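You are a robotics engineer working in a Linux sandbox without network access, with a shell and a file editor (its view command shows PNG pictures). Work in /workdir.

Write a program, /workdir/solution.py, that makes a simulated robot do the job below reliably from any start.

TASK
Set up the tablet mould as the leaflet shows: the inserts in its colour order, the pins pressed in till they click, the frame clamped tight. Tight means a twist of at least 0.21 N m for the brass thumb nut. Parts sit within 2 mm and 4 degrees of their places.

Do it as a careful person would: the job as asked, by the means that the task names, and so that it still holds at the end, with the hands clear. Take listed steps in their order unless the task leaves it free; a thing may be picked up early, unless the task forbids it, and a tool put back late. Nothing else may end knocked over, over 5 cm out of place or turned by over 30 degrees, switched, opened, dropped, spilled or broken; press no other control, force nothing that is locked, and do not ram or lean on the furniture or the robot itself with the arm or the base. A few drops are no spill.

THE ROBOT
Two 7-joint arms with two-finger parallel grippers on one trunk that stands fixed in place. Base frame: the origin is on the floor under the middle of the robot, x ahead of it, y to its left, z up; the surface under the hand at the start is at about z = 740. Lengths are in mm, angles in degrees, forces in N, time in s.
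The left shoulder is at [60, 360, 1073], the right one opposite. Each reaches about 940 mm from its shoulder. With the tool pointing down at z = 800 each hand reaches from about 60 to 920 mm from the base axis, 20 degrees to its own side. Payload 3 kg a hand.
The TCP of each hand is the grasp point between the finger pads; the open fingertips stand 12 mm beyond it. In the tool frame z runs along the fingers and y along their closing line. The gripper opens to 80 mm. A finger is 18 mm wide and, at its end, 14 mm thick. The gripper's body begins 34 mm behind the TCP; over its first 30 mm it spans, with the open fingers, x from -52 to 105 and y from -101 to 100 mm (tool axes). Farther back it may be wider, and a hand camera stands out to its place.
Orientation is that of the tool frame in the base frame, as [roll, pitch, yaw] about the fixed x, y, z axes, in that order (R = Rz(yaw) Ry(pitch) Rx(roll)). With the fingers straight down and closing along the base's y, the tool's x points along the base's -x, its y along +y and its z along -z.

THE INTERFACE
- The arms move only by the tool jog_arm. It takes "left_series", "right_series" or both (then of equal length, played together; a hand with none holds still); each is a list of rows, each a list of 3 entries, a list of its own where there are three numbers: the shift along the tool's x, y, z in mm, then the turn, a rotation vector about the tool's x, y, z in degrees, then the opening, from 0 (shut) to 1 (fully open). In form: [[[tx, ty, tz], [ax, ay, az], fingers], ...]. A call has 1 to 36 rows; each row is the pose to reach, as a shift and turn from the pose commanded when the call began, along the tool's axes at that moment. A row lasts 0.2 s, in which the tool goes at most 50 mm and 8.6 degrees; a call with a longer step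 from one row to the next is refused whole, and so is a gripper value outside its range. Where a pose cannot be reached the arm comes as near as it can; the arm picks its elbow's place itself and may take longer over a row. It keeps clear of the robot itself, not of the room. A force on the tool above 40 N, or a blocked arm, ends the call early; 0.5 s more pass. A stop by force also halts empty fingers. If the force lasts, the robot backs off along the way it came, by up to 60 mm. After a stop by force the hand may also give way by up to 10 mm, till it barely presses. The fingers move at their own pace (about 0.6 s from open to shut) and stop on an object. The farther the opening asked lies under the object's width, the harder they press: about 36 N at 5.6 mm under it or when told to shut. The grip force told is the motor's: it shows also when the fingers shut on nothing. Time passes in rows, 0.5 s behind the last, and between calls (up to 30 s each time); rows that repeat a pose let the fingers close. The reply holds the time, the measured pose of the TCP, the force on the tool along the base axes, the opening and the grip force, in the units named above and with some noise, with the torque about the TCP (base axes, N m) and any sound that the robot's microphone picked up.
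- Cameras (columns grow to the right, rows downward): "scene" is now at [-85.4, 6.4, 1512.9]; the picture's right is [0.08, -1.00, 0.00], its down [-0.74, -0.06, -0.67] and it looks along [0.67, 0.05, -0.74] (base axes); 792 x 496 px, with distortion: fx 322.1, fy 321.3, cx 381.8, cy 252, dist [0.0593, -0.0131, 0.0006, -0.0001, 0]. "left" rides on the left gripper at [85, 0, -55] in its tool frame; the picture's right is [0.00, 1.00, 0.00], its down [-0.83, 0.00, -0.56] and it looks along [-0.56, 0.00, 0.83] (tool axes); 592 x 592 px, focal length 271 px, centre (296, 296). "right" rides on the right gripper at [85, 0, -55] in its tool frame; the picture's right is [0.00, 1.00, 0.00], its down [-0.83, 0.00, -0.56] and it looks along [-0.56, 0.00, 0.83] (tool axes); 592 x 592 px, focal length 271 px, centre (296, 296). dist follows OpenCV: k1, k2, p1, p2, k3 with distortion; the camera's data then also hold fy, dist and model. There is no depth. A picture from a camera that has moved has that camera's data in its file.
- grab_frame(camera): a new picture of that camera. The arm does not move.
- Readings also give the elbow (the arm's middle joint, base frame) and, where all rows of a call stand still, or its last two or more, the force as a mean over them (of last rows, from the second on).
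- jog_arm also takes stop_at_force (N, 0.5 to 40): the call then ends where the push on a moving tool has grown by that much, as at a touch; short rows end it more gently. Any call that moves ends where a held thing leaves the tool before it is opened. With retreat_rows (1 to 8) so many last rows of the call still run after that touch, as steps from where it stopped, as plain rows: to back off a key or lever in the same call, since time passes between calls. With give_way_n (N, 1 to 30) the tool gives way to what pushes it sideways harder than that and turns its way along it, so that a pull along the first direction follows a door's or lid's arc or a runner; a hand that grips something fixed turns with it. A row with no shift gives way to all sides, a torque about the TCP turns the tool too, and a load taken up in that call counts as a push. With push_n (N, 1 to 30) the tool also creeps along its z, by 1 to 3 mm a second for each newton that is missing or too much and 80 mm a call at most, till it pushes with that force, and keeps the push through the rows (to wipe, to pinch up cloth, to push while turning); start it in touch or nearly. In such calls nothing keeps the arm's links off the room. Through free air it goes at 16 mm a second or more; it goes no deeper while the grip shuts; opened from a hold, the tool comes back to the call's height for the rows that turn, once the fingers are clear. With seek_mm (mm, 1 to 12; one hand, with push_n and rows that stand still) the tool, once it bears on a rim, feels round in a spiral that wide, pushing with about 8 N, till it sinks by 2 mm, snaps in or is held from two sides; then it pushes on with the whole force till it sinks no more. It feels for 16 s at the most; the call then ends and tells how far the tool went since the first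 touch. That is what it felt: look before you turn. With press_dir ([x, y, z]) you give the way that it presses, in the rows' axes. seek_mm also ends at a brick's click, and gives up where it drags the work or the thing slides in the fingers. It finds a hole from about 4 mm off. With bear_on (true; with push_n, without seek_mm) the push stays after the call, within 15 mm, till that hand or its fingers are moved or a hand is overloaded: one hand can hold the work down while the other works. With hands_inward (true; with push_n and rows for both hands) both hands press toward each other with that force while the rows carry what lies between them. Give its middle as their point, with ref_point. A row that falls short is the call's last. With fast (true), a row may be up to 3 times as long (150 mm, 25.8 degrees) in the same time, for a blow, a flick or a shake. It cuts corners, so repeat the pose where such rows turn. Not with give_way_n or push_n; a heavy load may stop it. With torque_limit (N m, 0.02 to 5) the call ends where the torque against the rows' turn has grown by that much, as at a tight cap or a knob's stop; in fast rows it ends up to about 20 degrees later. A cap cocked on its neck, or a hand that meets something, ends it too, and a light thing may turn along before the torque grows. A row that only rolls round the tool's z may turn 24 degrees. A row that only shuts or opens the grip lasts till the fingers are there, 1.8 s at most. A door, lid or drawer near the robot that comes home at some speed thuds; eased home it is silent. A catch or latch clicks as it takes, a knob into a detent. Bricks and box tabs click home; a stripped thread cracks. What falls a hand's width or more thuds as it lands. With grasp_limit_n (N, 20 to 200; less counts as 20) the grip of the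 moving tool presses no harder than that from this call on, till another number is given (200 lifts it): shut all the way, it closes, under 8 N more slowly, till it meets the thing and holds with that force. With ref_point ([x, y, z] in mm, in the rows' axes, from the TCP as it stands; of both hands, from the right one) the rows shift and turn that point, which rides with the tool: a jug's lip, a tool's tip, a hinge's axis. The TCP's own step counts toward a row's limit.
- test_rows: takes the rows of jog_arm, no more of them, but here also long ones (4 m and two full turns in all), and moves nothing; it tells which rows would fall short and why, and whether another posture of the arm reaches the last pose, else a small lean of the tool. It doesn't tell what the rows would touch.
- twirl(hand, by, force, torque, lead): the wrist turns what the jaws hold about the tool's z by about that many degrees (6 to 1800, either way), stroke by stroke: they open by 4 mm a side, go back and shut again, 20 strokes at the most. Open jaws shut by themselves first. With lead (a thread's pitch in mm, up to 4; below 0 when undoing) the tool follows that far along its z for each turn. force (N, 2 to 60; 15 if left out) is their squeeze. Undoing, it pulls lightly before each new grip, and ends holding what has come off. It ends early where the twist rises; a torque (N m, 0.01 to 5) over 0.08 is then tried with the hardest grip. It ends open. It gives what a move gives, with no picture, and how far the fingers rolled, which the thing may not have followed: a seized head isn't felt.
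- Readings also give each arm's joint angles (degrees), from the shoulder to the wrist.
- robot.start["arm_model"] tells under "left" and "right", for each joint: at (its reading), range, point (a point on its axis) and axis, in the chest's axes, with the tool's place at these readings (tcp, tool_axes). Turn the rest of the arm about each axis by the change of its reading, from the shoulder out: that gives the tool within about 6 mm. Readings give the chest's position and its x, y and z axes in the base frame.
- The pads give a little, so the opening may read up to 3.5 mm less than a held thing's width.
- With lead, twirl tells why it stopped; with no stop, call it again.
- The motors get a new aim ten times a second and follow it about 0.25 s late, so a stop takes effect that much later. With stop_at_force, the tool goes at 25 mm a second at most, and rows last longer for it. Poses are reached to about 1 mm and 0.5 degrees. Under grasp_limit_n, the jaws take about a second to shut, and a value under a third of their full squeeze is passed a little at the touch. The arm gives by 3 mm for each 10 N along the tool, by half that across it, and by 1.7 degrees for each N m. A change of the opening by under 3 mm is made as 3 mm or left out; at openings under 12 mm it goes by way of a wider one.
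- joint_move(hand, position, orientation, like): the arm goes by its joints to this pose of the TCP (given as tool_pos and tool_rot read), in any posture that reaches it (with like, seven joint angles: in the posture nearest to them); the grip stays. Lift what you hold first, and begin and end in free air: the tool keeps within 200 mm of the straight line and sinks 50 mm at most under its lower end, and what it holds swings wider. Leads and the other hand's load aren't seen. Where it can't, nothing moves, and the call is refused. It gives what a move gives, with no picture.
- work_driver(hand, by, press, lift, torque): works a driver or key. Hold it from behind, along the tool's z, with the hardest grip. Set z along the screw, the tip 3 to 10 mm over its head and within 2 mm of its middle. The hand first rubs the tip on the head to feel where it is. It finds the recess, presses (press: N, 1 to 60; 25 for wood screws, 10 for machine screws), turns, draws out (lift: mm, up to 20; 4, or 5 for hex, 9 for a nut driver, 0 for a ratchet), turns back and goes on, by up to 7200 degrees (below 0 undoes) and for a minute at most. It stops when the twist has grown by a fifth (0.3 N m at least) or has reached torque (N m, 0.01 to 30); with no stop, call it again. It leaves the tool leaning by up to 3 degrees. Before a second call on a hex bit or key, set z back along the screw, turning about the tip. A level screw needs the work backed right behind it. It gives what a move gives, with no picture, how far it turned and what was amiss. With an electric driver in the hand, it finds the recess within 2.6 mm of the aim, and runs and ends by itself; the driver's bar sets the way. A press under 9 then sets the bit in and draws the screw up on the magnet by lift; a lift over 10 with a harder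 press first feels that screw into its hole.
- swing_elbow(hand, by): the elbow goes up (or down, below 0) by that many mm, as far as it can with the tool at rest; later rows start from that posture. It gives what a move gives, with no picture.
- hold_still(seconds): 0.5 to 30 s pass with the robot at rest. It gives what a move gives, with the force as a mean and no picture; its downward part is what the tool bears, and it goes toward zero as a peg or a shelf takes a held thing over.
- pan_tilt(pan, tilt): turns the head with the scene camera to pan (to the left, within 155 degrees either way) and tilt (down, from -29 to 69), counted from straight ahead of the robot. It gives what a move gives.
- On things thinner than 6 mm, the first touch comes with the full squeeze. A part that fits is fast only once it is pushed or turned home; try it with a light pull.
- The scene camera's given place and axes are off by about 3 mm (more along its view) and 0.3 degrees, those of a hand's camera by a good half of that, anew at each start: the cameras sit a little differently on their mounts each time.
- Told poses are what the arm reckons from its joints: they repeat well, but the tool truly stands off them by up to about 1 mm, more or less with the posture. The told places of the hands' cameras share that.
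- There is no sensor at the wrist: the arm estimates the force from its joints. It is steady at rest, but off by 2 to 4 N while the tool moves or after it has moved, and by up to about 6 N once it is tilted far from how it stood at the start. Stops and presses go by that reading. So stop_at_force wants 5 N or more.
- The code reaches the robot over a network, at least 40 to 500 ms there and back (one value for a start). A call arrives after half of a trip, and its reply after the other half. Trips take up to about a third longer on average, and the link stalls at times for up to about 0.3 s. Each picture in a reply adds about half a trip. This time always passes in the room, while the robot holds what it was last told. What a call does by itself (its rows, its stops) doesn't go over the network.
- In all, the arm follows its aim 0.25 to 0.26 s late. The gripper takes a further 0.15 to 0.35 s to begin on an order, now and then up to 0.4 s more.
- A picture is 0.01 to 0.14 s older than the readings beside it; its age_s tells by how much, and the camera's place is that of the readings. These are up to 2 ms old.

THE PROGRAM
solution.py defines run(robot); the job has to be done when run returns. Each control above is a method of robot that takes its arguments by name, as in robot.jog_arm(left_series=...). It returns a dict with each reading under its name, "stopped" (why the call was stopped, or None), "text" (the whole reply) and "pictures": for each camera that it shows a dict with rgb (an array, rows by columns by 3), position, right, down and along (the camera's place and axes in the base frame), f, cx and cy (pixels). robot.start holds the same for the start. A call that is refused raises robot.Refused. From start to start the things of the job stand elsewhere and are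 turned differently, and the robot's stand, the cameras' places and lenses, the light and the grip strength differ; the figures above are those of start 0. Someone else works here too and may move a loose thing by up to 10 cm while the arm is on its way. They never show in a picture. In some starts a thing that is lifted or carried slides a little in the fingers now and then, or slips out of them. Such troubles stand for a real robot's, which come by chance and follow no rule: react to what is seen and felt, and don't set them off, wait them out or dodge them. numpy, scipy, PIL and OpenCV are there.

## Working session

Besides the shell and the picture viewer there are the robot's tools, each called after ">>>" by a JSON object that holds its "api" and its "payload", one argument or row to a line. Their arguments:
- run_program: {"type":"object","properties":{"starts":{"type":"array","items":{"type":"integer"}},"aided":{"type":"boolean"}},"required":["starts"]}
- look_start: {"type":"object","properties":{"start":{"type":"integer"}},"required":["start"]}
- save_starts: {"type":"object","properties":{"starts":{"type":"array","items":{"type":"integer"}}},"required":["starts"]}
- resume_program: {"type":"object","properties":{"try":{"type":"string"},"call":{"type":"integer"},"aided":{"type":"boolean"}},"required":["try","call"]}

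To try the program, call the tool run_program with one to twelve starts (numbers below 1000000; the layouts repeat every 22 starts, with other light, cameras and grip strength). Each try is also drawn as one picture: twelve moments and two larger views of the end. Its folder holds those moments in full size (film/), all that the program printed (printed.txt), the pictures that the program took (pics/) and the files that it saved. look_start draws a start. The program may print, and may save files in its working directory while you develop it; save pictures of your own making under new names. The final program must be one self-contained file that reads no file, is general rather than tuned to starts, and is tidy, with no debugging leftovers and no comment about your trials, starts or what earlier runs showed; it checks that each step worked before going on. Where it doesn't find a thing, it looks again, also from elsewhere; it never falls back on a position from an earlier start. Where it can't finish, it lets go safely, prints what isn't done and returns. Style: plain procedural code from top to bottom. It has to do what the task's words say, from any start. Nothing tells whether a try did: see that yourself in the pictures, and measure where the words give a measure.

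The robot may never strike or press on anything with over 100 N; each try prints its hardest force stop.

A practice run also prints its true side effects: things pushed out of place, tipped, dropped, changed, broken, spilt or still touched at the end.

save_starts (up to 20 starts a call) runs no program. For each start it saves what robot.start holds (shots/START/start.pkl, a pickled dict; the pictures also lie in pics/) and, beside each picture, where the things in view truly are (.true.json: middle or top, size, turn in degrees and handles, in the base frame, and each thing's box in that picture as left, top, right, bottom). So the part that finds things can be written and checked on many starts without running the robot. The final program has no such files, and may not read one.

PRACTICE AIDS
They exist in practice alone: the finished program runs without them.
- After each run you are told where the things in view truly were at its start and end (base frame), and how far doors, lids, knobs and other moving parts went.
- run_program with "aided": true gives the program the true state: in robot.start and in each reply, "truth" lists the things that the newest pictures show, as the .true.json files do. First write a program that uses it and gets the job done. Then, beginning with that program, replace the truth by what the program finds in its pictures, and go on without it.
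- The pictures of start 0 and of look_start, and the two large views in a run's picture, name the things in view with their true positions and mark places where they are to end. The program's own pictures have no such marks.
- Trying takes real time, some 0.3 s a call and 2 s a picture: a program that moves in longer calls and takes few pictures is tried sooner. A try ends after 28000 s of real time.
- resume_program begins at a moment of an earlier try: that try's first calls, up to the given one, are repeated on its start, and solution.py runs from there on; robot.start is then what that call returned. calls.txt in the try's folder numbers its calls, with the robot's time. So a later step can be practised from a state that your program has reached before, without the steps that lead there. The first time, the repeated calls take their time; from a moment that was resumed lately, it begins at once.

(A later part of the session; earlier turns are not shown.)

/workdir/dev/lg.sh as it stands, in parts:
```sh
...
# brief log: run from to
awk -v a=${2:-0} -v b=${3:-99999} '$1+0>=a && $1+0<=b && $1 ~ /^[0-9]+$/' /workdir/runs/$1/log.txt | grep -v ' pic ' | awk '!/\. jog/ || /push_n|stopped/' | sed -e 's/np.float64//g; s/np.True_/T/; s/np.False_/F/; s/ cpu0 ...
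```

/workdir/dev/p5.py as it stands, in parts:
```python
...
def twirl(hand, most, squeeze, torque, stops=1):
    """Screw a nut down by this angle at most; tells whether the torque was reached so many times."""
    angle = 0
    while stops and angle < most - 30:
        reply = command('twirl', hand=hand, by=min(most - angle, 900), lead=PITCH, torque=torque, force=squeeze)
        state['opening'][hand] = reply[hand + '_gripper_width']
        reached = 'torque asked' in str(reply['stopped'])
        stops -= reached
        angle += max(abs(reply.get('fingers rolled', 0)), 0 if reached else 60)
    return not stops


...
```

>>> {"api": "run_program", "payload": {
  "starts": [56,57,63,23,25,24,39,87,59,60],
  "aided": true
}}

```text
start 56: the program ran to its end; ended at 1248 s after 509 calls; force stops 0; side effects: none; picture: runs/026_start56/film.png
truly, at the start (base frame, mm): aluminium mould carrier middle [625.0, 139.0, 767.0], turned -90.0 degrees; arched mould insert middle [713.0, 409.0, 749.0], turned 3.0 degrees; pointed mould insert middle [615.0, 387.0, 749.0], turned 53.0 degrees; oval mould insert middle [498.0, 435.0, 749.0], turned -162.0 degrees; oblong mould insert middle [795.0, 472.0, 749.0], turned -90.0 degrees; clamp frame middle [499.0, 164.0, 745.0], turned -89.0 degrees; core pin middle [737.0, -203.0, 746.0], turned -98.0 degrees; core pin middle [729.0, 209.0, 746.0], turned -168.0 degrees; core pin middle [612.0, -114.0, 746.0], turned -85.0 degrees; core pin middle [492.0, -228.0, 746.0], turned 21.0 degrees; brass thumb nut middle [732.0, -55.0, 748.0], turned -86.0 degrees; brass thumb nut middle [455.0, -168.0, 748.0], turned -116.0 degrees; wax heart middle [631.0, -300.0, 749.0], turned -78.0 degrees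; wax macaron middle [530.0, -295.0, 750.0], turned -90.0 degrees; pink gift box inner wall middle [600.0, -374.0, 741.0], turned to 0.0 degrees (shut 90.0, open 0.0); pin block middle [520.0, -135.0, 750.0], turned -90.0 degrees
truly, at the end (base frame, mm): aluminium mould carrier middle [624.0, 139.0, 767.0], turned -90.0 degrees; arched mould insert middle [625.0, 242.0, 763.0], turned -91.0 degrees; pointed mould insert middle [624.0, 174.0, 763.0], turned -91.0 degrees; oval mould insert middle [624.0, 106.0, 763.0], turned -90.0 degrees; oblong mould insert middle [623.0, 38.0, 763.0], turned -91.0 degrees; clamp frame middle [623.0, 140.0, 777.0], turned -90.0 degrees; core pin middle [642.0, 173.0, 772.0], turned -72.0 degrees; core pin middle [641.0, 37.0, 772.0], turned 84.0 degrees; core pin middle [643.0, 241.0, 772.0], turned -14.0 degrees; core pin middle [642.0, 105.0, 772.0], turned 93.0 degrees; brass thumb nut middle [625.0, 290.0, 790.0], turned -90.0 degrees; brass thumb nut middle [623.0, -12.0, 790.0], turned -101.0 degrees; pink gift box right side middle [504.0, -498.0, 741.0], turned to 0.0 degrees (shut 90.0, open 0.0); pink gift box right back ear middle [504.0, -576.0, 741.0], turned to 0.0 degrees (shut 90.0, open 0.0); pink gift box right front ear middle [504.0, -418.0, 741.0], turned to -0.0 degrees (shut 90.0, open 0.0); pink gift box right lid wing middle [514.0, -653.0, 741.0], turned to 0.0 degrees (shut 90.0, open 0.0)
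truly, parts that move: pink gift box inner wall turns from 90 (shut) to 0 (open) degrees: 0 at the start, 0 to 0 on the way, 0 at the end; pink gift box right front ear turns from 90 (shut) to 0 (open) degrees: -0 at the start, -0 to -0 on the way, -0 at the end; pink gift box right side turns from 90 (shut) to 0 (open) degrees: 0 at the start, 0 to 0 on the way, 0 at the end; pink gift box right back ear turns from 90 (shut) to 0 (open) degrees: 0 at the start, 0 to 0 on the way, 0 at the end; pink gift box right lid wing turns from 90 (shut) to 0 (open) degrees: 0 at the start, 0 to 0 on the way, 0 at the end; pink gift box left front ear turns from 90 (shut) to 0 (open) degrees: -0 at the start, -0 to -0 on the way, -0 at the end
The mould is set up: pink, blue, green, purple
t 1248.4 calls 491 pics 95

start 57: the program ran to its end; ended at 1515 s after 574 calls; force stops 0; side effects: none; picture: runs/026_start57/film.png
truly, at the start (base frame, mm): aluminium mould carrier middle [809.0, 148.0, 767.0], turned -90.0 degrees; arched mould insert middle [774.0, 378.0, 749.0], turned -156.0 degrees; pointed mould insert middle [661.0, 485.0, 749.0], turned 126.0 degrees; oval mould insert middle [638.0, 377.0, 749.0], turned 22.0 degrees; oblong mould insert middle [771.0, 476.0, 749.0], turned -92.0 degrees; clamp frame middle [689.0, 141.0, 745.0], turned -90.0 degrees; core pin middle [732.0, -166.0, 746.0], turned -84.0 degrees; core pin middle [728.0, -243.0, 746.0], turned 124.0 degrees; core pin middle [608.0, 89.0, 746.0], turned 116.0 degrees; core pin middle [766.0, -91.0, 746.0], turned 158.0 degrees; brass thumb nut middle [902.0, -117.0, 748.0], turned -97.0 degrees; brass thumb nut middle [834.0, -168.0, 748.0], turned 160.0 degrees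; pin block middle [670.0, -135.0, 750.0], turned -90.0 degrees; wax macaron middle [680.0, -295.0, 750.0], turned -90.0 degrees; wax heart middle [781.0, -300.0, 749.0], turned -78.0 degrees; pink gift box inner wall middle [750.0, -374.0, 741.0], turned to 0.0 degrees (shut 90.0, open 0.0)
truly, at the end (base frame, mm): aluminium mould carrier middle [784.0, 147.0, 767.0], turned -99.0 degrees; arched mould insert middle [799.0, 248.0, 763.0], turned -99.0 degrees; pointed mould insert middle [789.0, 181.0, 763.0], turned -99.0 degrees; oval mould insert middle [779.0, 114.0, 763.0], turned -99.0 degrees; oblong mould insert middle [768.0, 46.0, 763.0], turned -99.0 degrees; clamp frame middle [784.0, 148.0, 777.0], turned -99.0 degrees; core pin middle [796.0, 111.0, 772.0], turned -57.0 degrees; core pin middle [817.0, 245.0, 772.0], turned -73.0 degrees; core pin middle [807.0, 178.0, 772.0], turned -46.0 degrees; core pin middle [786.0, 43.0, 772.0], turned -58.0 degrees; brass thumb nut middle [761.0, -2.0, 790.0], turned 156.0 degrees; brass thumb nut middle [807.0, 296.0, 790.0], turned -152.0 degrees; pink gift box right side middle [654.0, -498.0, 741.0], turned to 0.0 degrees (shut 90.0, open 0.0); pink gift box right back ear middle [654.0, -576.0, 741.0], turned to 0.0 degrees (shut 90.0, open 0.0); pink gift box right front ear middle [654.0, -418.0, 741.0], turned to -0.0 degrees (shut 90.0, open 0.0); pink gift box right lid wing middle [664.0, -653.0, 741.0], turned to 0.0 degrees (shut 90.0, open 0.0)
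truly, parts that move: pink gift box inner wall turns from 90 (shut) to 0 (open) degrees: 0 at the start, 0 to 0 on the way, 0 at the end; pink gift box right front ear turns from 90 (shut) to 0 (open) degrees: -0 at the start, -0 to -0 on the way, -0 at the end; pink gift box right side turns from 90 (shut) to 0 (open) degrees: 0 at the start, 0 to 0 on the way, 0 at the end; pink gift box right back ear turns from 90 (shut) to 0 (open) degrees: 0 at the start, 0 to 0 on the way, 0 at the end; pink gift box right lid wing turns from 90 (shut) to 0 (open) degrees: 0 at the start, 0 to 0 on the way, 0 at the end
The mould is set up: pink, blue, green, purple
t 1514.5 calls 552 pics 103

start 63: the program ran to its end; ended at 1232 s after 524 calls; force stops 0; side effects: none; picture: runs/026_start63/film.png
truly, at the start (base frame, mm): aluminium mould carrier middle [640.0, 95.0, 767.0], turned -90.0 degrees; arched mould insert middle [728.0, 355.0, 749.0], turned 132.0 degrees; pointed mould insert middle [494.0, 451.0, 749.0], turned -176.0 degrees; oval mould insert middle [595.0, 389.0, 749.0], turned 106.0 degrees; oblong mould insert middle [784.0, 454.0, 749.0], turned -110.0 degrees; clamp frame middle [526.0, 100.0, 745.0], turned -91.0 degrees; core pin middle [724.0, -182.0, 746.0], turned -93.0 degrees; core pin middle [728.0, 198.0, 746.0], turned 71.0 degrees; core pin middle [653.0, -134.0, 746.0], turned 88.0 degrees; core pin middle [597.0, -236.0, 746.0], turned -118.0 degrees; brass thumb nut middle [778.0, -105.0, 748.0], turned 116.0 degrees; brass thumb nut middle [746.0, 2.0, 748.0], turned 102.0 degrees; pin block middle [520.0, -185.0, 750.0], turned -90.0 degrees; wax macaron middle [530.0, -345.0, 750.0], turned -90.0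 degrees; wax heart middle [631.0, -350.0, 749.0], turned -78.0 degrees; pink gift box inner wall middle [600.0, -424.0, 741.0], turned to 0.0 degrees (shut 90.0, open 0.0)
truly, at the end (base frame, mm): aluminium mould carrier middle [638.0, 95.0, 767.0], turned -90.0 degrees; arched mould insert middle [638.0, 197.0, 763.0], turned -90.0 degrees; pointed mould insert middle [638.0, 129.0, 763.0], turned -90.0 degrees; oval mould insert middle [638.0, 61.0, 763.0], turned -90.0 degrees; oblong mould insert middle [639.0, -7.0, 763.0], turned -90.0 degrees; clamp frame middle [637.0, 95.0, 777.0], turned -90.0 degrees; core pin middle [656.0, 61.0, 772.0], turned -29.0 degrees; core pin middle [657.0, -7.0, 772.0], turned 68.0 degrees; core pin middle [656.0, 197.0, 772.0], turned -60.0 degrees; core pin middle [656.0, 129.0, 772.0], turned -62.0 degrees; brass thumb nut middle [639.0, -56.0, 790.0], turned 124.0 degrees; brass thumb nut middle [637.0, 246.0, 790.0], turned 90.0 degrees; pink gift box right front ear middle [504.0, -468.0, 741.0], turned to -0.0 degrees (shut 90.0, open 0.0); pink gift box right side middle [504.0, -548.0, 741.0], turned to 0.0 degrees (shut 90.0, open 0.0); pink gift box right back ear middle [504.0, -626.0, 741.0], turned to 0.0 degrees (shut 90.0, open 0.0); wax macaron middle [530.0, -345.0, 750.0], turned -90.0 degrees
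truly, parts that move: pink gift box inner wall turns from 90 (shut) to 0 (open) degrees: 0 at the start, 0 to 0 on the way, 0 at the end; pink gift box right front ear turns from 90 (shut) to 0 (open) degrees: -0 at the start, -0 to -0 on the way, -0 at the end; pink gift box wall top turns from 90 (shut) to 0 (open) degrees: -0 at the start, -0 to -0 on the way, -0 at the end; pink gift box right side turns from 90 (shut) to 0 (open) degrees: 0 at the start, 0 to 0 on the way, 0 at the end; pink gift box right back ear turns from 90 (shut) to 0 (open) degrees: 0 at the start, 0 to 0 on the way, 0 at the end
The mould is set up: pink, blue, green, purple
t 1231.6 calls 502 pics 97

start 23: the program ran to its end; ended at 1412 s after 564 calls; force stops 0; side effects: none; picture: runs/026_start23/film.png
truly, at the start (base frame, mm): aluminium mould carrier middle [589.0, 56.0, 767.0], turned -91.0 degrees; arched mould insert middle [499.0, 313.0, 749.0], turned 178.0 degrees; pointed mould insert middle [451.0, 464.0, 749.0], turned 159.0 degrees; oval mould insert middle [577.0, 357.0, 749.0], turned 165.0 degrees; oblong mould insert middle [693.0, 334.0, 749.0], turned -178.0 degrees; clamp frame middle [462.0, 54.0, 745.0], turned -91.0 degrees; core pin middle [473.0, -142.0, 746.0], turned -90.0 degrees; core pin middle [677.0, -98.0, 746.0], turned 92.0 degrees; core pin middle [695.0, -171.0, 746.0], turned -91.0 degrees; core pin middle [572.0, -276.0, 746.0], turned -126.0 degrees; brass thumb nut middle [560.0, -201.0, 748.0], turned 19.0 degrees; brass thumb nut middle [693.0, -266.0, 748.0], turned -74.0 degrees; pin block middle [470.0, -235.0, 750.0], turned -90.0 degrees; wax heart middle [581.0, -400.0, 749.0], turned -78.0 degrees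; tablet mould leaflet middle [829.0, 68.0, 873.0], turned -90.0 degrees; wax macaron middle [480.0, -395.0, 750.0], turned -90.0 degrees
truly, at the end (base frame, mm): aluminium mould carrier middle [587.0, 56.0, 767.0], turned -91.0 degrees; arched mould insert middle [588.0, 158.0, 763.0], turned -91.0 degrees; pointed mould insert middle [587.0, 90.0, 763.0], turned -91.0 degrees; oval mould insert middle [586.0, 22.0, 763.0], turned -91.0 degrees; oblong mould insert middle [585.0, -46.0, 763.0], turned -91.0 degrees; clamp frame middle [586.0, 56.0, 777.0], turned -91.0 degrees; core pin middle [603.0, -46.0, 772.0], turned -111.0 degrees; core pin middle [605.0, 90.0, 772.0], turned -5.0 degrees; core pin middle [604.0, 22.0, 772.0], turned -98.0 degrees; core pin middle [607.0, 158.0, 772.0], turned -54.0 degrees; brass thumb nut middle [590.0, 207.0, 790.0], turned 11.0 degrees; brass thumb nut middle [584.0, -95.0, 790.0], turned -70.0 degrees; pink gift box right front ear middle [454.0, -518.0, 741.0], turned to -0.0 degrees (shut 90.0, open 0.0); pink gift box right side middle [454.0, -598.0, 741.0], turned to 0.0 degrees (shut 90.0, open 0.0); wax macaron middle [480.0, -395.0, 750.0], turned -90.0 degrees; pink gift box wall top middle [550.0, -497.0, 741.0], turned to -0.0 degrees (shut 90.0, open 0.0)
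truly, parts that move: pink gift box inner wall turns from 90 (shut) to 0 (open) degrees: 0 at the start, 0 to 0 on the way, 0 at the end; pink gift box right front ear turns from 90 (shut) to 0 (open) degrees: -0 at the start, -0 to -0 on the way, -0 at the end; pink gift box right side turns from 90 (shut) to 0 (open) degrees: 0 at the start, 0 to 0 on the way, 0 at the end; pink gift box wall top turns from 90 (shut) to 0 (open) degrees: -0 at the start, -0 to -0 on the way, -0 at the end; pink gift box left front ear turns from 90 (shut) to 0 (open) degrees: -0 at the start, -0 to -0 on the way, -0 at the end
The mould is set up: pink, blue, green, purple
t 1412.0 calls 542 pics 100

start 25: the program ran to its end; ended at 1383 s after 538 calls; force stops 0; side effects: none; picture: runs/026_start25/film.png
truly, at the start (base frame, mm): aluminium mould carrier middle [686.0, 36.0, 767.0], turned -88.0 degrees; arched mould insert middle [682.0, 326.0, 749.0], turned -79.0 degrees; pointed mould insert middle [596.0, 414.0, 749.0], turned 97.0 degrees; oval mould insert middle [545.0, 320.0, 749.0], turned 104.0 degrees; oblong mould insert middle [771.0, 363.0, 749.0], turned 2.0 degrees; clamp frame middle [550.0, 48.0, 745.0], turned -92.0 degrees; core pin middle [807.0, -370.0, 746.0], turned 144.0 degrees; core pin middle [730.0, -286.0, 746.0], turned -174.0 degrees; core pin middle [618.0, -181.0, 746.0], turned 163.0 degrees; core pin middle [745.0, -199.0, 746.0], turned 68.0 degrees; brass thumb nut middle [798.0, -183.0, 748.0], turned -154.0 degrees; brass thumb nut middle [688.0, -202.0, 748.0], turned -139.0 degrees; pin block middle [570.0, -235.0, 750.0], turned -90.0 degrees; wax macaron middle [580.0, -395.0, 750.0], turned -90.0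 degrees; wax heart middle [681.0, -400.0, 749.0], turned -78.0 degrees; pink gift box inner wall middle [650.0, -474.0, 741.0], turned to 0.0 degrees (shut 90.0, open 0.0)
truly, at the end (base frame, mm): aluminium mould carrier middle [685.0, 38.0, 767.0], turned -87.0 degrees; arched mould insert middle [679.0, 139.0, 763.0], turned -87.0 degrees; pointed mould insert middle [683.0, 72.0, 763.0], turned -87.0 degrees; oval mould insert middle [687.0, 4.0, 763.0], turned -87.0 degrees; oblong mould insert middle [690.0, -64.0, 763.0], turned -87.0 degrees; clamp frame middle [684.0, 38.0, 777.0], turned -87.0 degrees; core pin middle [708.0, -63.0, 772.0], turned -53.0 degrees; core pin middle [705.0, 5.0, 772.0], turned -95.0 degrees; core pin middle [697.0, 141.0, 772.0], turned -45.0 degrees; core pin middle [701.0, 73.0, 772.0], turned -62.0 degrees; brass thumb nut middle [693.0, -113.0, 790.0], turned 165.0 degrees; brass thumb nut middle [677.0, 189.0, 790.0], turned -113.0 degrees; pink gift box right front ear middle [554.0, -518.0, 741.0], turned to -0.0 degrees (shut 90.0, open 0.0); pink gift box right side middle [554.0, -598.0, 741.0], turned to 0.0 degrees (shut 90.0, open 0.0); wax macaron middle [580.0, -395.0, 750.0], turned -90.0 degrees; pink gift box right back ear middle [554.0, -676.0, 741.0], turned to 0.0 degrees (shut 90.0, open 0.0)
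truly, parts that move: pink gift box inner wall turns from 90 (shut) to 0 (open) degrees: 0 at the start, 0 to 0 on the way, 0 at the end; pink gift box right front ear turns from 90 (shut) to 0 (open) degrees: -0 at the start, -0 to -0 on the way, -0 at the end; pink gift box right side turns from 90 (shut) to 0 (open) degrees: 0 at the start, 0 to 0 on the way, 0 at the end; pink gift box right back ear turns from 90 (shut) to 0 (open) degrees: 0 at the start, 0 to 0 on the way, 0 at the end; pink gift box left front ear turns from 90 (shut) to 0 (open) degrees: -0 at the start, -0 to -0 on the way, -0 at the end; pink gift box wall top turns from 90 (shut) to 0 (open) degrees: -0 at the start, -0 to -0 on the way, -0 at the end
The mould is set up: pink, blue, green, purple
t 1383.2 calls 516 pics 97

start 24: the program ran to its end; ended at 1458 s after 623 calls; force stops 0; side effects: none; picture: runs/026_start24/film.png
truly, at the start (base frame, mm): aluminium mould carrier middle [789.0, 35.0, 767.0], turned -92.0 degrees; arched mould insert middle [794.0, 300.0, 749.0], turned 140.0 degrees; pointed mould insert middle [638.0, 389.0, 749.0], turned 159.0 degrees; oval mould insert middle [644.0, 270.0, 749.0], turned 38.0 degrees; oblong mould insert middle [818.0, 405.0, 749.0], turned 112.0 degrees; clamp frame middle [665.0, 45.0, 745.0], turned -90.0 degrees; core pin middle [685.0, -332.0, 746.0], turned 73.0 degrees; core pin middle [930.0, -269.0, 746.0], turned 96.0 degrees; core pin middle [635.0, -61.0, 754.0], turned 44.0 degrees; core pin middle [599.0, -172.0, 746.0], turned 152.0 degrees; brass thumb nut middle [611.0, -360.0, 748.0], turned -36.0 degrees; brass thumb nut middle [614.0, -236.0, 748.0], turned 163.0 degrees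; pin block middle [670.0, -235.0, 750.0], turned -90.0 degrees; wax macaron middle [680.0, -395.0, 750.0], turned -90.0 degrees; wax heart middle [781.0, -400.0, 749.0], turned -78.0 degrees; pink gift box inner wall middle [750.0, -474.0, 741.0], turned to 0.0 degrees (shut 90.0, open 0.0)
truly, at the end (base frame, mm): aluminium mould carrier middle [787.0, 35.0, 767.0], turned -92.0 degrees; arched mould insert middle [791.0, 136.0, 763.0], turned -92.0 degrees; pointed mould insert middle [788.0, 69.0, 763.0], turned -92.0 degrees; oval mould insert middle [786.0, 0.0, 763.0], turned -92.0 degrees; oblong mould insert middle [784.0, -67.0, 763.0], turned -92.0 degrees; clamp frame middle [786.0, 35.0, 777.0], turned -92.0 degrees; core pin middle [809.0, 136.0, 772.0], turned 20.0 degrees; core pin middle [806.0, 68.0, 772.0], turned -135.0 degrees; core pin middle [804.0, 0.0, 773.0], turned -11.0 degrees; core pin middle [801.0, -68.0, 772.0], turned 83.0 degrees; brass thumb nut middle [793.0, 186.0, 790.0], turned -12.0 degrees; brass thumb nut middle [782.0, -116.0, 790.0], turned 20.0 degrees; pink gift box right front ear middle [654.0, -518.0, 741.0], turned to -0.0 degrees (shut 90.0, open 0.0); pink gift box right side middle [654.0, -598.0, 741.0], turned to 0.0 degrees (shut 90.0, open 0.0); wax macaron middle [680.0, -395.0, 750.0], turned -90.0 degrees; pink gift box right back ear middle [654.0, -676.0, 741.0], turned to 0.0 degrees (shut 90.0, open 0.0)
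truly, parts that move: pink gift box inner wall turns from 90 (shut) to 0 (open) degrees: 0 at the start, 0 to 0 on the way, 0 at the end; pink gift box right front ear turns from 90 (shut) to 0 (open) degrees: -0 at the start, -0 to -0 on the way, -0 at the end; pink gift box right side turns from 90 (shut) to 0 (open) degrees: 0 at the start, 0 to 0 on the way, 0 at the end; pink gift box right back ear turns from 90 (shut) to 0 (open) degrees: 0 at the start, 0 to 0 on the way, 0 at the end; pink gift box left front ear turns from 90 (shut) to 0 (open) degrees: -0 at the start, -0 to -0 on the way, -0 at the end
Trouble: the right hand falls short
The mould is set up: pink, blue, green, purple
t 1458.3 calls 601 pics 112

start 39: the program ran to its end; ended at 1443 s after 584 calls; force stops 0; side effects: none; picture: runs/026_start39/film.png
truly, at the start (base frame, mm): aluminium mould carrier middle [640.0, 45.0, 767.0], turned -90.0 degrees; arched mould insert middle [512.0, 323.0, 749.0], turned -80.0 degrees; pointed mould insert middle [698.0, 298.0, 749.0], turned -157.0 degrees; oval mould insert middle [682.0, 406.0, 749.0], turned -38.0 degrees; oblong mould insert middle [573.0, 432.0, 749.0], turned 156.0 degrees; clamp frame middle [522.0, 80.0, 745.0], turned -92.0 degrees; core pin middle [653.0, -219.0, 746.0], turned -116.0 degrees; core pin middle [588.0, -311.0, 746.0], turned -170.0 degrees; core pin middle [457.0, -8.0, 746.0], turned -161.0 degrees; core pin middle [721.0, -90.0, 746.0], turned 171.0 degrees; brass thumb nut middle [709.0, -170.0, 748.0], turned 14.0 degrees; brass thumb nut middle [826.0, -257.0, 748.0], turned 124.0 degrees; pin block middle [520.0, -235.0, 750.0], turned -90.0 degrees; wax macaron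 middle [530.0, -395.0, 750.0], turned -90.0 degrees; wax heart middle [631.0, -400.0, 749.0], turned -78.0 degrees; tablet mould leaflet middle [878.0, 120.0, 873.0], turned -88.0 degrees
truly, at the end (base frame, mm): aluminium mould carrier middle [638.0, 45.0, 767.0], turned -90.0 degrees; arched mould insert middle [637.0, 147.0, 763.0], turned -90.0 degrees; pointed mould insert middle [637.0, 79.0, 763.0], turned -90.0 degrees; oval mould insert middle [638.0, 11.0, 763.0], turned -90.0 degrees; oblong mould insert middle [638.0, -57.0, 763.0], turned -90.0 degrees; clamp frame middle [637.0, 45.0, 777.0], turned -90.0 degrees; core pin middle [656.0, 79.0, 772.0], turned -41.0 degrees; core pin middle [655.0, 147.0, 772.0], turned -47.0 degrees; core pin middle [656.0, -57.0, 772.0], turned 37.0 degrees; core pin middle [656.0, 11.0, 772.0], turned 129.0 degrees; brass thumb nut middle [637.0, 196.0, 790.0], turned 45.0 degrees; brass thumb nut middle [639.0, -106.0, 790.0], turned 141.0 degrees; pink gift box right front ear middle [504.0, -518.0, 741.0], turned to -0.0 degrees (shut 90.0, open 0.0); pink gift box right side middle [504.0, -598.0, 741.0], turned to 0.0 degrees (shut 90.0, open 0.0); wax macaron middle [530.0, -395.0, 750.0], turned -90.0 degrees; pink gift box wall top middle [600.0, -497.0, 741.0], turned to -0.0 degrees (shut 90.0, open 0.0)
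truly, parts that move: pink gift box right front ear turns from 90 (shut) to 0 (open) degrees: -0 at the start, -0 to -0 on the way, -0 at the end; pink gift box right side turns from 90 (shut) to 0 (open) degrees: 0 at the start, 0 to 0 on the way, 0 at the end; pink gift box wall top turns from 90 (shut) to 0 (open) degrees: -0 at the start, -0 to -0 on the way, -0 at the end; pink gift box inner wall turns from 90 (shut) to 0 (open) degrees: 0 at the start, 0 to 0 on the way, 0 at the end; pink gift box left front ear turns from 90 (shut) to 0 (open) degrees: -0 at the start, -0 to -0 on the way, -0 at the end
Trouble: the red pin has moved
The mould is set up: pink, blue, green, purple
t 1443.4 calls 564 pics 111

start 87: the program ran to its end; ended at 1496 s after 594 calls; force stops 1, the hardest at 40 N; side effects: none; picture: runs/026_start87/film.png
truly, at the start (base frame, mm): aluminium mould carrier middle [735.0, 147.0, 767.0], turned -90.0 degrees; arched mould insert middle [735.0, 408.0, 749.0], turned -46.0 degrees; pointed mould insert middle [607.0, 504.0, 749.0], turned -83.0 degrees; oval mould insert middle [628.0, 358.0, 749.0], turned 89.0 degrees; oblong mould insert middle [886.0, 393.0, 749.0], turned 26.0 degrees; clamp frame middle [615.0, 145.0, 745.0], turned -90.0 degrees; core pin middle [607.0, 174.0, 746.0], turned 99.0 degrees; core pin middle [596.0, 119.0, 752.0], turned 23.0 degrees; core pin middle [704.0, -93.0, 746.0], turned 166.0 degrees; core pin middle [617.0, -9.0, 755.0], turned 173.0 degrees; brass thumb nut middle [767.0, -83.0, 748.0], turned 23.0 degrees; brass thumb nut middle [768.0, -194.0, 748.0], turned 106.0 degrees; pin block middle [620.0, -135.0, 750.0], turned -90.0 degrees; wax macaron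 middle [630.0, -295.0, 750.0], turned -90.0 degrees; wax heart middle [731.0, -300.0, 749.0], turned -78.0 degrees; pink gift box inner wall middle [700.0, -374.0, 741.0], turned to 0.0 degrees (shut 90.0, open 0.0)
truly, at the end (base frame, mm): aluminium mould carrier middle [733.0, 145.0, 767.0], turned -90.0 degrees; arched mould insert middle [732.0, 247.0, 763.0], turned -90.0 degrees; pointed mould insert middle [733.0, 179.0, 763.0], turned -90.0 degrees; oval mould insert middle [734.0, 111.0, 763.0], turned -90.0 degrees; oblong mould insert middle [734.0, 43.0, 763.0], turned -90.0 degrees; clamp frame middle [732.0, 145.0, 777.0], turned -90.0 degrees; core pin middle [751.0, 111.0, 772.0], turned -62.0 degrees; core pin middle [752.0, 43.0, 772.0], turned 97.0 degrees; core pin middle [751.0, 179.0, 772.0], turned -59.0 degrees; core pin middle [750.0, 247.0, 772.0], turned -35.0 degrees; brass thumb nut middle [732.0, 296.0, 790.0], turned 130.0 degrees; brass thumb nut middle [734.0, -6.0, 790.0], turned 116.0 degrees; pink gift box right side middle [604.0, -498.0, 741.0], turned to 0.0 degrees (shut 90.0, open 0.0); pink gift box right back ear middle [604.0, -576.0, 741.0], turned to 0.0 degrees (shut 90.0, open 0.0); pink gift box right front ear middle [604.0, -418.0, 741.0], turned to -0.0 degrees (shut 90.0, open 0.0); pink gift box right lid wing middle [614.0, -653.0, 741.0], turned to 0.0 degrees (shut 90.0, open 0.0)
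truly, parts that move: pink gift box inner wall turns from 90 (shut) to 0 (open) degrees: 0 at the start, 0 to 0 on the way, 0 at the end; pink gift box right front ear turns from 90 (shut) to 0 (open) degrees: -0 at the start, -0 to -0 on the way, -0 at the end; pink gift box right side turns from 90 (shut) to 0 (open) degrees: 0 at the start, 0 to 0 on the way, 0 at the end; pink gift box right back ear turns from 90 (shut) to 0 (open) degrees: 0 at the start, 0 to 0 on the way, 0 at the end; pink gift box right lid wing turns from 90 (shut) to 0 (open) degrees: 0 at the start, 0 to 0 on the way, 0 at the end
Trouble: the purple insert does not reach its place as it is held
The mould is set up: pink, blue, green, purple
t 1495.6 calls 572 pics 109

start 59: the program ran to its end; ended at 1436 s after 603 calls; force stops 0; side effects: none; picture: runs/026_start59/film.png
truly, at the start (base frame, mm): aluminium mould carrier middle [788.0, 33.0, 767.0], turned 93.0 degrees; arched mould insert middle [803.0, 292.0, 749.0], turned 76.0 degrees; pointed mould insert middle [630.0, 498.0, 749.0], turned 167.0 degrees; oval mould insert middle [666.0, 325.0, 749.0], turned -48.0 degrees; oblong mould insert middle [799.0, 407.0, 749.0], turned -61.0 degrees; clamp frame middle [639.0, 78.0, 745.0], turned -91.0 degrees; core pin middle [720.0, -177.0, 746.0], turned -114.0 degrees; core pin middle [684.0, -39.0, 754.0], turned 17.0 degrees; core pin middle [698.0, 120.0, 746.0], turned 21.0 degrees; core pin middle [552.0, -70.0, 746.0], turned 128.0 degrees; brass thumb nut middle [690.0, -230.0, 748.0], turned -1.0 degrees; brass thumb nut middle [852.0, -178.0, 748.0], turned 27.0 degrees; pin block middle [620.0, -185.0, 750.0], turned -90.0 degrees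; wax macaron middle [630.0, -345.0, 750.0], turned -90.0 degrees; wax heart middle [731.0, -350.0, 749.0], turned -78.0 degrees; pink gift box inner wall middle [700.0, -424.0, 741.0], turned to 0.0 degrees (shut 90.0, open 0.0)
truly, at the end (base frame, mm): aluminium mould carrier middle [786.0, 32.0, 767.0], turned 94.0 degrees; arched mould insert middle [793.0, -70.0, 763.0], turned 93.0 degrees; pointed mould insert middle [789.0, -2.0, 763.0], turned 93.0 degrees; oval mould insert middle [784.0, 66.0, 763.0], turned 93.0 degrees; oblong mould insert middle [780.0, 134.0, 763.0], turned 93.0 degrees; clamp frame middle [786.0, 32.0, 777.0], turned -86.0 degrees; core pin middle [762.0, 133.0, 772.0], turned -44.0 degrees; core pin middle [766.0, 65.0, 772.0], turned -43.0 degrees; core pin middle [775.0, -71.0, 772.0], turned -101.0 degrees; core pin middle [771.0, -3.0, 772.0], turned -45.0 degrees; brass thumb nut middle [777.0, 183.0, 790.0], turned 48.0 degrees; brass thumb nut middle [796.0, -119.0, 790.0], turned 16.0 degrees; pink gift box right front ear middle [604.0, -468.0, 741.0], turned to -0.0 degrees (shut 90.0, open 0.0); pink gift box right side middle [604.0, -548.0, 741.0], turned to 0.0 degrees (shut 90.0, open 0.0); pink gift box right back ear middle [604.0, -626.0, 741.0], turned to 0.0 degrees (shut 90.0, open 0.0); wax macaron middle [630.0, -345.0, 750.0], turned -90.0 degrees
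truly, parts that move: pink gift box inner wall turns from 90 (shut) to 0 (open) degrees: 0 at the start, 0 to 0 on the way, 0 at the end; pink gift box right front ear turns from 90 (shut) to 0 (open) degrees: -0 at the start, -0 to -0 on the way, -0 at the end; pink gift box right side turns from 90 (shut) to 0 (open) degrees: 0 at the start, 0 to 0 on the way, 0 at the end; pink gift box right back ear turns from 90 (shut) to 0 (open) degrees: 0 at the start, 0 to 0 on the way, 0 at the end
Trouble: the left hand falls short
The mould is set up: pink, blue, green, purple
t 1436.3 calls 581 pics 111

start 60: the program ran to its end; ended at 1309 s after 556 calls; force stops 0; side effects: none; picture: runs/026_start60/film.png
truly, at the start (base frame, mm): aluminium mould carrier middle [640.0, 45.0, 767.0], turned -90.0 degrees; arched mould insert middle [775.0, 358.0, 749.0], turned -61.0 degrees; pointed mould insert middle [576.0, 360.0, 749.0], turned -97.0 degrees; oval mould insert middle [504.0, 274.0, 749.0], turned -62.0 degrees; oblong mould insert middle [604.0, 506.0, 749.0], turned -71.0 degrees; clamp frame middle [515.0, 49.0, 745.0], turned -88.0 degrees; core pin middle [592.0, -260.0, 746.0], turned -24.0 degrees; core pin middle [533.0, 94.0, 751.0], turned 77.0 degrees; core pin middle [466.0, 38.0, 753.0], turned -138.0 degrees; core pin middle [460.0, -155.0, 746.0], turned -105.0 degrees; brass thumb nut middle [738.0, 95.0, 748.0], turned 46.0 degrees; brass thumb nut middle [471.0, -362.0, 748.0], turned -26.0 degrees; pin block middle [520.0, -235.0, 750.0], turned -90.0 degrees; wax macaron middle [530.0, -395.0, 750.0], turned -90.0 degrees; wax heart middle [631.0, -400.0, 749.0], turned -78.0 degrees
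truly, at the end (base frame, mm): aluminium mould carrier middle [638.0, 44.0, 767.0], turned -90.0 degrees; arched mould insert middle [637.0, 146.0, 763.0], turned -90.0 degrees; pointed mould insert middle [637.0, 78.0, 763.0], turned -90.0 degrees; oval mould insert middle [638.0, 11.0, 763.0], turned -90.0 degrees; oblong mould insert middle [638.0, -57.0, 763.0], turned -90.0 degrees; clamp frame middle [637.0, 44.0, 777.0], turned -90.0 degrees; core pin middle [655.0, 78.0, 772.0], turned -46.0 degrees; core pin middle [655.0, 146.0, 772.0], turned 112.0 degrees; core pin middle [656.0, 10.0, 772.0], turned -58.0 degrees; core pin middle [656.0, -58.0, 772.0], turned -70.0 degrees; brass thumb nut middle [637.0, 195.0, 790.0], turned 8.0 degrees; brass thumb nut middle [638.0, -107.0, 790.0], turned -29.0 degrees; pink gift box right front ear middle [504.0, -518.0, 741.0], turned to -0.0 degrees (shut 90.0, open 0.0); pink gift box right side middle [504.0, -598.0, 741.0], turned to 0.0 degrees (shut 90.0, open 0.0); wax macaron middle [530.0, -395.0, 750.0], turned -90.0 degrees; pink gift box wall top middle [600.0, -497.0, 741.0], turned to -0.0 degrees (shut 90.0, open 0.0)
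truly, parts that move: pink gift box right front ear turns from 90 (shut) to 0 (open) degrees: -0 at the start, -0 to -0 on the way, -0 at the end; pink gift box right side turns from 90 (shut) to 0 (open) degrees: 0 at the start, 0 to 0 on the way, 0 at the end; pink gift box wall top turns from 90 (shut) to 0 (open) degrees: -0 at the start, -0 to -0 on the way, -0 at the end; pink gift box inner wall turns from 90 (shut) to 0 (open) degrees: 0 at the start, 0 to 0 on the way, 0 at the end
Trouble: the left hand was stopped: stopped in row 10 (left hand): the held thing left the tool; the commanded pose is now the measured one
The mould is set up: pink, blue, green, purple
t 1309.4 calls 538 pics 104
```

```bash
cd /workdir/dev; for r in ../runs/026*; do echo "== $(basename $r)"; awk '/press_pin \(/{f=1} /set_pin|set_frame/{f=0} f&&/= press_on/{print "press", $5,$6,$7}' $r/log.txt | sed 's/np.float64//; s/\(\.[0-9]\)[0-9]*/\1/'; grep TORQUE $r/log.txt | awk '{$1="";$2="";print}' | sed 's/TORQUE//; s/stopped in row.*//; s/None//g' | awk '/start/{printf "\n  k%s y0%s%s:",$2,$3,$4; next}{printf " [%s %s r%s]",$3,$4,$6}'; echo; done
```

```text
== 026_start23
press ((0.6), 'snap') cpu0.0

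  k1 y0[-96.0,-91.0]: [0.1 [-104.0, r0.0] [0.15 [-103.0, r-1.0] [0.2 [-101.0, r-1.0] [0.25 [-98.0, r-1.0] [0.4 [-70.0, r-30.0]
  k0 y0[-23.0,-91.0]: [0.1 [-22.0, r0.0] [0.15 [-21.0, r0.0] [0.2 [-20.0, r-1.0] [0.25 [-18.0, r-1.0] [0.4 [11.0, r-30.0]
== 026_start24
press ((0.6), 'snap') cpu0.0

  k1 y0[17.0,-92.0]: [0.1 [18.0, r0.0] [0.15 [18.0, r0.0] [0.2 [18.0, r-1.0] [0.25 [19.0, r-1.0] [0.4 [20.0, r-30.0]
  k0 y0[-43.0,-92.0]: [0.1 [-43.0, r0.0] [0.15 [-43.0, r-1.0] [0.2 [-41.0, r-1.0] [0.25 [-41.0, r-1.0] [0.4 [-12.0, r-30.0]
== 026_start25
press ((0.2), 'snap') cpu0.0

  k1 y0[161.0,-87.0]: [0.1 [161.0, r0.0] [0.15 [161.0, r0.0] [0.2 [161.0, r-1.0] [0.25 [161.0, r0.0] [0.4 [166.0, r-18.0]
  k0 y0[-129.0,-87.0]: [0.1 [-129.0, r-1.0] [0.15 [-128.0, r0.0] [0.2 [-126.0, r-1.0] [0.25 [-125.0, r-1.0] [0.4 [-113.0, r-10.0]
== 026_start39
press ((0.3), 'snap') cpu0.0

  k1 y0[113.0,-90.0]: [0.1 [108.0, r-1.0] [0.15 [108.0, r0.0] [0.2 [110.0, r0.0] [0.25 [112.0, r-1.0] [0.4 [141.0, r-30.0]
  k0 y0[8.0,-90.0]: [0.1 [11.0, r0.0] [0.15 [12.0, r0.0] [0.2 [16.0, r-1.0] [0.25 [45.0, r-30.0]
== 026_start56
press ((0.3), 'snap') cpu0.0

  k1 y0[-136.0,-90.0]: [0.1 [-134.0, r-1.0] [0.15 [-133.0, r0.0] [0.2 [-130.0, r-1.0] [0.25 [-101.0, r-30.0]
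  k0 y0[-121.0,-90.0]: [0.1 [-122.0, r-1.0] [0.15 [-121.0, r0.0] [0.2 [-120.0, r-1.0] [0.25 [-90.0, r-30.0]
== 026_start57
press ((0.0), 'snap') cpu0.0

  k1 y0[153.0,-98.0]: [0.1 [154.0, r-8.0] [0.15 [154.0, r-1.0] [0.2 [154.0, r-1.0] [0.25 [154.0, r-1.0] [0.4 [156.0, r-30.0]
  k0 y0[169.0,-99.0]: [0.1 [170.0, r-2.0] [0.15 [170.0, r-1.0] [0.2 [171.0, r-1.0] [0.25 [179.0, r-1.0] [0.4 [-152.0, r-30.0]
== 026_start59
press ((0.7), 'snap') cpu0.0

  k1 y0[10.0,-87.0]: [0.1 [14.0, r0.0] [0.15 [15.0, r0.0] [0.2 [18.0, r-1.0] [0.25 [19.0, r-1.0] [0.4 [48.0, r-30.0]
  k0 y0[-24.0,-86.0]: [0.1 [-24.0, r0.0] [0.15 [-24.0, r0.0] [0.2 [-23.0, r-1.0] [0.25 [-14.0, r-30.0] [0.4 [16.0, r-30.0]
== 026_start60
press ((0.5), 'snap') cpu0.0

  k1 y0[-60.0,-90.0]: [0.1 [-60.0, r-1.0] [0.15 [-60.0, r-11.0] [0.2 [-59.0, r-1.0] [0.25 [-58.0, r-1.0] [0.4 [-29.0, r-30.0]
  k0 y0[-18.0,-90.0]: [0.1 [-23.0, r-2.0] [0.15 [-22.0, r0.0] [0.2 [8.0, r-30.0]
== 026_start63
press ((0.5), 'snap') cpu0.0

  k1 y0[91.0,-90.0]: [0.1 [91.0, r0.0] [0.15 [92.0, r-17.0] [0.2 [94.0, r-1.0] [0.25 [96.0, r-1.0] [0.4 [124.0, r-30.0]
  k0 y0[63.0,-90.0]: [0.1 [56.0, r-2.0] [0.15 [58.0, r-2.0] [0.2 [60.0, r-1.0] [0.25 [62.0, r-1.0] [0.4 [90.0, r-30.0]
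== 026_start87
press ((0.0), 'snap') cpu0.0

  k1 y0[85.0,-90.0]: [0.1 [81.0, r-2.0] [0.15 [84.0, r-2.0] [0.2 [86.0, r-1.0] [0.25 [87.0, r-2.0] [0.4 [116.0, r-30.0]
  k0 y0[96.0,-90.0]: [0.1 [96.0, r0.0] [0.15 [97.0, r0.0] [0.2 [98.0, r-1.0] [0.25 [101.0, r-1.0] [0.4 [130.0, r-30.0]
```

```bash
cd /workdir/dev; for s in 60 56 39; do echo == $s; grep -E 'twi |tighten \(|start_nut' ../runs/026_start$s/log.txt | sed -E "s/\{'hand': '[a-z]+', //; s/'lead': 1.25, //; s/ F \[[^]]*\]//; s/  */ /g; s/'fingers rolled'/rolled/; s/'//g" | cut -d' ' -f2,4- | cut -c1-210; done
```

```text
== 60
405 start_nut (0,)
447 . twi l 0 [638.4 196.7 803.1] y119.6 t0.2 w 41.3 by: 900, torque: 0.32, force: 25} {rolled: 900.0, strokes: 6} Tz -0.02
448 . twi l 0 [638.1 197. 801.6] y119.2 t0.3 w 41.3 by: 900.0, torque: 0.32, force: 25} {rolled: 900.0, strokes: 6} Tz 0.0
449 . twi l 0 [637.4 196.1 800.6] y-121.3 t0.5 w 41.3 by: 240, torque: 0.06, force: 12} {rolled: 240.0, strokes: 3} Tz -0.03
456 start_nut (1,)
480 . twi r 0 [ 640.2 -105.5 801. ] y30.1 t1.3 w 42.4 by: 900, torque: 0.32, force: 25} {rolled: 900.0, strokes: 7} Tz -0.03
481 . twi r 0 [ 640.1 -105.3 800.2] y30.0 t2.0 w 43.4 by: 900.0, torque: 0.32, force: 25} {rolled: 900.0, strokes: 7} Tz 0.02
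482 . twi r 0 [ 640.1 -106.2 799.3] y122.7 t2.4 w 43.2 by: 520, torque: 0.06, force: 12} {rolled: 372.0, strokes: 11} the twist at the wrist rose to the torque asked for Tz 0.03
483 . twi r 0 [ 640.4 -106.7 799.2] y122.4 t2.1 w 42.4 by: 148.0, torque: 0.06, force: 12} {rolled: 0.0, strokes: 2} the twist at the wrist rose to the torque asked for Tz 0.1
484 . twi r 0 [ 640.4 -107.1 798.9] y121.6 t1.7 w 41.3 by: 148.0, torque: 0.06, force: 12} {rolled: 0.0, strokes: 2} the twist at the wrist rose to the torque asked for Tz 0.15
485 . twi r 0 [ 640.5 -107.5 798.9] y120.9 t1.6 w 41.3 by: 148.0, torque: 0.06, force: 12} {rolled: 1.0, strokes: 2} the twist at the wrist rose to the torque asked for Tz 0.03
492 tighten (0,)
500 . twi l 0 [637.7 196.2 797.5] y-129.2 t0.2 w 41.6 by: 360, torque: 0.32, force: 40} {rolled: 152.0, strokes: 3} the twist at the wrist rose to the torque asked for Tz -0.08
501 tighten (1,)
508 . twi r 0 [ 638.9 -105.5 799.2] y-62.0 t0.5 w 42.4 by: 360, torque: 0.32, force: 40} {rolled: 284.0, strokes: 5} the twist at the wrist rose to the torque asked for Tz 0.14
509 tighten (0,)
515 . twi l 0 [637. 195.6 798.3] y-19.5 t0.1 w 41.3 by: 360, torque: 0.32, force: 40} {rolled: 2.0, strokes: 2} the twist at the wrist rose to the torque asked for Tz 0.05
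516 tighten (1,)
522 . twi r 0 [ 638.8 -106.4 798.9] y-98.6 t0.5 w 42.4 by: 360, torque: 0.32, force: 40} {rolled: 90.0, strokes: 4} the twist at the wrist rose to the torque asked for Tz 0.05
== 56
379 start_nut (0,)
402 . twi l 0 [624.9 289.1 803.3] y-90.7 t2.0 w 41.4 by: 900, torque: 0.32, force: 25} {rolled: 900.0, strokes: 7} Tz 0.03
403 . twi l 0 [624.5 289.9 801.3] y-91.3 t1.8 w 41.4 by: 900.0, torque: 0.32, force: 25} {rolled: 900.0, strokes: 7} Tz 0.11
404 . twi l 0 [624.3 289.6 800.3] y-91.7 t2.3 w 41.4 by: 240, torque: 0.06, force: 12} {rolled: 240.0, strokes: 8} Tz 0.04
411 start_nut (1,)
434 . twi r 0 [623.8 -12.5 803.7] y74.6 t1.3 w 41.4 by: 900, torque: 0.32, force: 25} {rolled: 900.0, strokes: 7} Tz -0.09
435 . twi r 0 [623.9 -12.7 799.3] y73.5 t1.5 w 41.4 by: 900.0, torque: 0.32, force: 25} {rolled: 900.0, strokes: 7} Tz 0.05
436 . twi r 0 [623.8 -12.3 797.5] y73.6 t2.0 w 41.4 by: 520, torque: 0.06, force: 12} {rolled: 361.0, strokes: 7} the twist at the wrist rose to the torque asked for Tz 0.13
437 . twi r 0 [623.9 -12.2 797.6] y65.1 t1.9 w 41.4 by: 159.0, torque: 0.06, force: 12} {rolled: 1.0, strokes: 2} the twist at the wrist rose to the torque asked for Tz -0.02
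438 . twi r 0 [623.9 -12.1 797.7] y61.8 t1.9 w 41.4 by: 158.0, torque: 0.06, force: 12} {rolled: 2.0, strokes: 2} the twist at the wrist rose to the torque asked for Tz -0.13
439 . twi r 0 [623.8 -12.1 797.9] y58.9 t1.9 w 41.4 by: 156.0, torque: 0.06, force: 12} {rolled: 2.0, strokes: 2} the twist at the wrist rose to the torque asked for Tz 0.13
446 tighten (0,)
453 . twi l 0 [624. 290. 797.1] y-95.9 t0.4 w 41.1 by: 360, torque: 0.32, force: 40} {rolled: 135.0, strokes: 3} the twist at the wrist rose to the torque asked for Tz -0.02
454 tighten (1,)
461 . twi r 0 [622. -13. 798.6] y10.2 t0.3 w 42.2 by: 360, torque: 0.32, force: 40} {rolled: 11.0, strokes: 2} the twist at the wrist rose to the torque asked for Tz 0.16
462 tighten (0,)
468 . twi l 0 [623.2 290.5 798.3] y-12.3 t0.3 w 41.1 by: 360, torque: 0.32, force: 40} {rolled: 2.0, strokes: 2} the twist at the wrist rose to the torque asked for Tz 0.12
469 tighten (1,)
477 . twi r 0 [622.9 -12.4 797.9] y8.6 t0.1 w 42.2 by: 360, torque: 0.32, force: 40} {rolled: 22.0, strokes: 2} the twist at the wrist rose to the torque asked for Tz 0.21
== 39
432 start_nut (0,)
477 . twi l 0 [638.9 195.8 802.8] y-75.4 t0.8 w 42.5 by: 900, torque: 0.32, force: 25} {rolled: 900.0, strokes: 7} Tz 0.13
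478 . twi l 0 [637.6 195.6 800.5] y-76.1 t1.4 w 41.2 by: 900.0, torque: 0.32, force: 25} {rolled: 900.0, strokes: 7} Tz 0.19
479 . twi l 0 [637.2 195.6 800.4] y-135.5 t1.7 w 41.5 by: 240, torque: 0.06, force: 12} {rolled: 240.0, strokes: 5} Tz 0.04
486 start_nut (1,)
509 . twi r 0 [ 639.2 -106. 801.8] y60.0 t0.9 w 41.5 by: 900, torque: 0.32, force: 25} {rolled: 900.0, strokes: 7} Tz -0.13
510 . twi r 0 [ 639.2 -106.1 799.5] y58.7 t1.4 w 41.2 by: 900.0, torque: 0.32, force: 25} {rolled: 900.0, strokes: 7} Tz -0.02
511 . twi r 0 [ 639.2 -106.3 799. ] y70.7 t1.2 w 41.5 by: 520, torque: 0.06, force: 12} {rolled: 349.0, strokes: 10} Tz 0.01
512 . twi r 0 [ 639. -106.2 799. ] y53.9 t0.9 w 41.5 by: 171.0, torque: 0.06, force: 12} {rolled: 18.0, strokes: 2} the twist at the wrist rose to the torque asked for Tz -0.01
513 . twi r 0 [ 639. -106.2 799. ] y49.4 t0.9 w 41.5 by: 153.0, torque: 0.06, force: 12} {rolled: 2.0, strokes: 2} the twist at the wrist rose to the torque asked for Tz 0.0
514 . twi r 0 [ 639.1 -106.1 799. ] y44.3 t0.9 w 41.5 by: 151.0, torque: 0.06, force: 12} {rolled: 2.0, strokes: 2} the twist at the wrist rose to the torque asked for Tz 0.09
515 . twi r 0 [ 638.9 -106. 798.9] y43.6 t0.9 w 41.5 by: 149.0, torque: 0.06, force: 12} {rolled: 2.0, strokes: 2} the twist at the wrist rose to the torque asked for Tz -0.08
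522 tighten (0,)
528 . twi l 0 [636.8 194.7 798.8] y-108.8 t0.2 w 42.0 by: 360, torque: 0.32, force: 40} {rolled: 132.0, strokes: 3} the twist at the wrist rose to the torque asked for Tz 0.0
529 tighten (1,)
535 . twi r 0 [ 638.4 -106.1 798.1] y3.1 t0.1 w 42.0 by: 360, torque: 0.32, force: 40} {rolled: 17.0, strokes: 2} the twist at the wrist rose to the torque asked for Tz 0.01
536 tighten (0,)
543 . twi l 0 [636.4 196. 797.7] y-27.5 t0.3 w 42.2 by: 360, torque: 0.32, force: 40} {rolled: 1.0, strokes: 2} the twist at the wrist rose to the torque asked for Tz 0.01
544 tighten (1,)
550 . twi r 0 [ 638.1 -106. 798.1] y5.4 t0.1 w 42.0 by: 360, torque: 0.32, force: 40} {rolled: 15.0, strokes: 2} the twist at the wrist rose to the torque asked for Tz -0.03
```

```bash
cd /workdir/dev; for s in 24 59 87; do echo == $s; n=$(grep -m1 '!!' ../runs/026_start$s/log.txt | awk '{print $1}'); awk -v a=$((n-5)) -v b=$n '$1+0>=a && $1+0<=b' ../runs/026_start$s/log.txt | sed 's/  */ /g' | cut -c1-190 | tail -9; done; grep -n -B3 'above 40\|force' ../runs/026_start87/log.txt | grep -v 'twi\|stop_at_force' | grep -i 'stopped\|40 N' | cut -c1-260 | head
```

```text
== 24
 290 435.6 pic right
 290 435.6 = locate (True, 'carrier[788.1 35. 751. ] h-2 s0 m0.82 ERR[-0.9 -0. 0. ] dy-0.3 tilt0', '0.80') cpu0.2
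 290 435.6 press_on 
 291 437.7 . jog r 5 [749.3 -35.3 859.5] y-9.0 t6.1 F [-1.1 0.3 1.6] w 0.0 
 292 438.6 . jog r 4 [750.4 -35.1 859.7] y-9.0 t6.2 F [-1.6 0.5 1.4] w 0.0 
 293 439.4 . jog r 4 [751.1 -35.5 858.6] y-8.9 t6.7 F [-0.6 0.6 1.6] w 0.0 
 293 439.4 !! press_on RuntimeError('the right hand falls short')
 293 439.4 !! press_pin RuntimeError('the right hand falls short')
 293 439.4 free_hands 
== 59
 249 368.1 pic left
 249 368.1 = locate (True, 'carrier[787. 32.4 751. ] h-177 s0 m0.84 ERR[-1. -0.6 0. ] dy0.2 tilt0', '0.82') cpu0.2
 249 368.1 press_on 
 250 370.1 . jog l 3 [761.2 72.9 842.5] y8.4 t0.4 F [ 0.3 -0.6 0.3] w 0.0 
 251 370.9 . jog l 2 [761.4 72.8 841.5] y7.8 t0.4 F [ 1.4 -0.4 1.7] w 0.0 
 252 371.7 . jog l 2 [761.2 72.9 840.3] y7.9 t0.4 F [0.7 0.5 1.3] w 0.0 
 252 371.7 !! press_on RuntimeError('the left hand falls short')
 252 371.7 !! press_pin RuntimeError('the left hand falls short')
 252 371.7 free_hands 
== 87
 143 204.2 . jog l 4 [819.4 417.2 782. ] y-54.0 t0.1 F [ 1. 0.9 -0.3] w 67.5 
 144 206.5 . jog l 8 [818. 418.2 759.7] y-53.9 t0.1 F [0.5 2. 0.3] w 67.5 {'stop_at_force': 10} 
 145 208.4 . jog l 1 [817.9 418.2 759.9] y-53.9 t0.1 F [0.7 1.4 0.8] w 43.5 
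 146 210.1 . jog l 5 [819.4 418.4 772. ] y-53.9 t0.1 F [ 0.3 -0.4 -1.1] w 43.7 
 147 211.2 . jog l 2 [819.4 418.1 787.7] y-53.9 t0.1 F [ 0.4 0.8 -0.1] w 43.7 
 147 211.2 line_up 
 147 211.2 !! line_up RuntimeError('the purple insert does not reach its place as it is held')
 147 211.2 !! set_insert RuntimeError('the purple insert does not reach its place as it is held')
 147 211.2 free_hands 
269: 186  272.9    . jog l 10 [734.6  45.5 776.3] y-179.7 t1.1 F [-0.8  2.1  0.9] w 43.5 {'push_n': 9}  stopped in row 9 (left hand): the force on the tool passed its limit at 40 N (the readings are from after the stop); the commanded pose is now the mea 
633- 483  791.9    . jog l 6 [734.6 296.5 805.1] y-60.1 t0.4 F [ 3.2  1.8 -0.6] w 27.4 {'push_n': 8, 'seek_mm': 3} {'the left tool went since the first touch': [0.6, -2.2, -5.6]} stopped in row 6 (left hand): it sank and bears again, or is held from two sides;
670- 515 1009.4    . jog r 6 [735.1  -4.3 805.6] y75.6 t0.2 F [2.6 3.8 1.8] w 26.2 {'push_n': 8, 'seek_mm': 3} {'the right tool went since the first touch': [0.0, 2.4, -5.5]} stopped in row 6 (right hand): it sank and bears again, or is held from two sides; th
```

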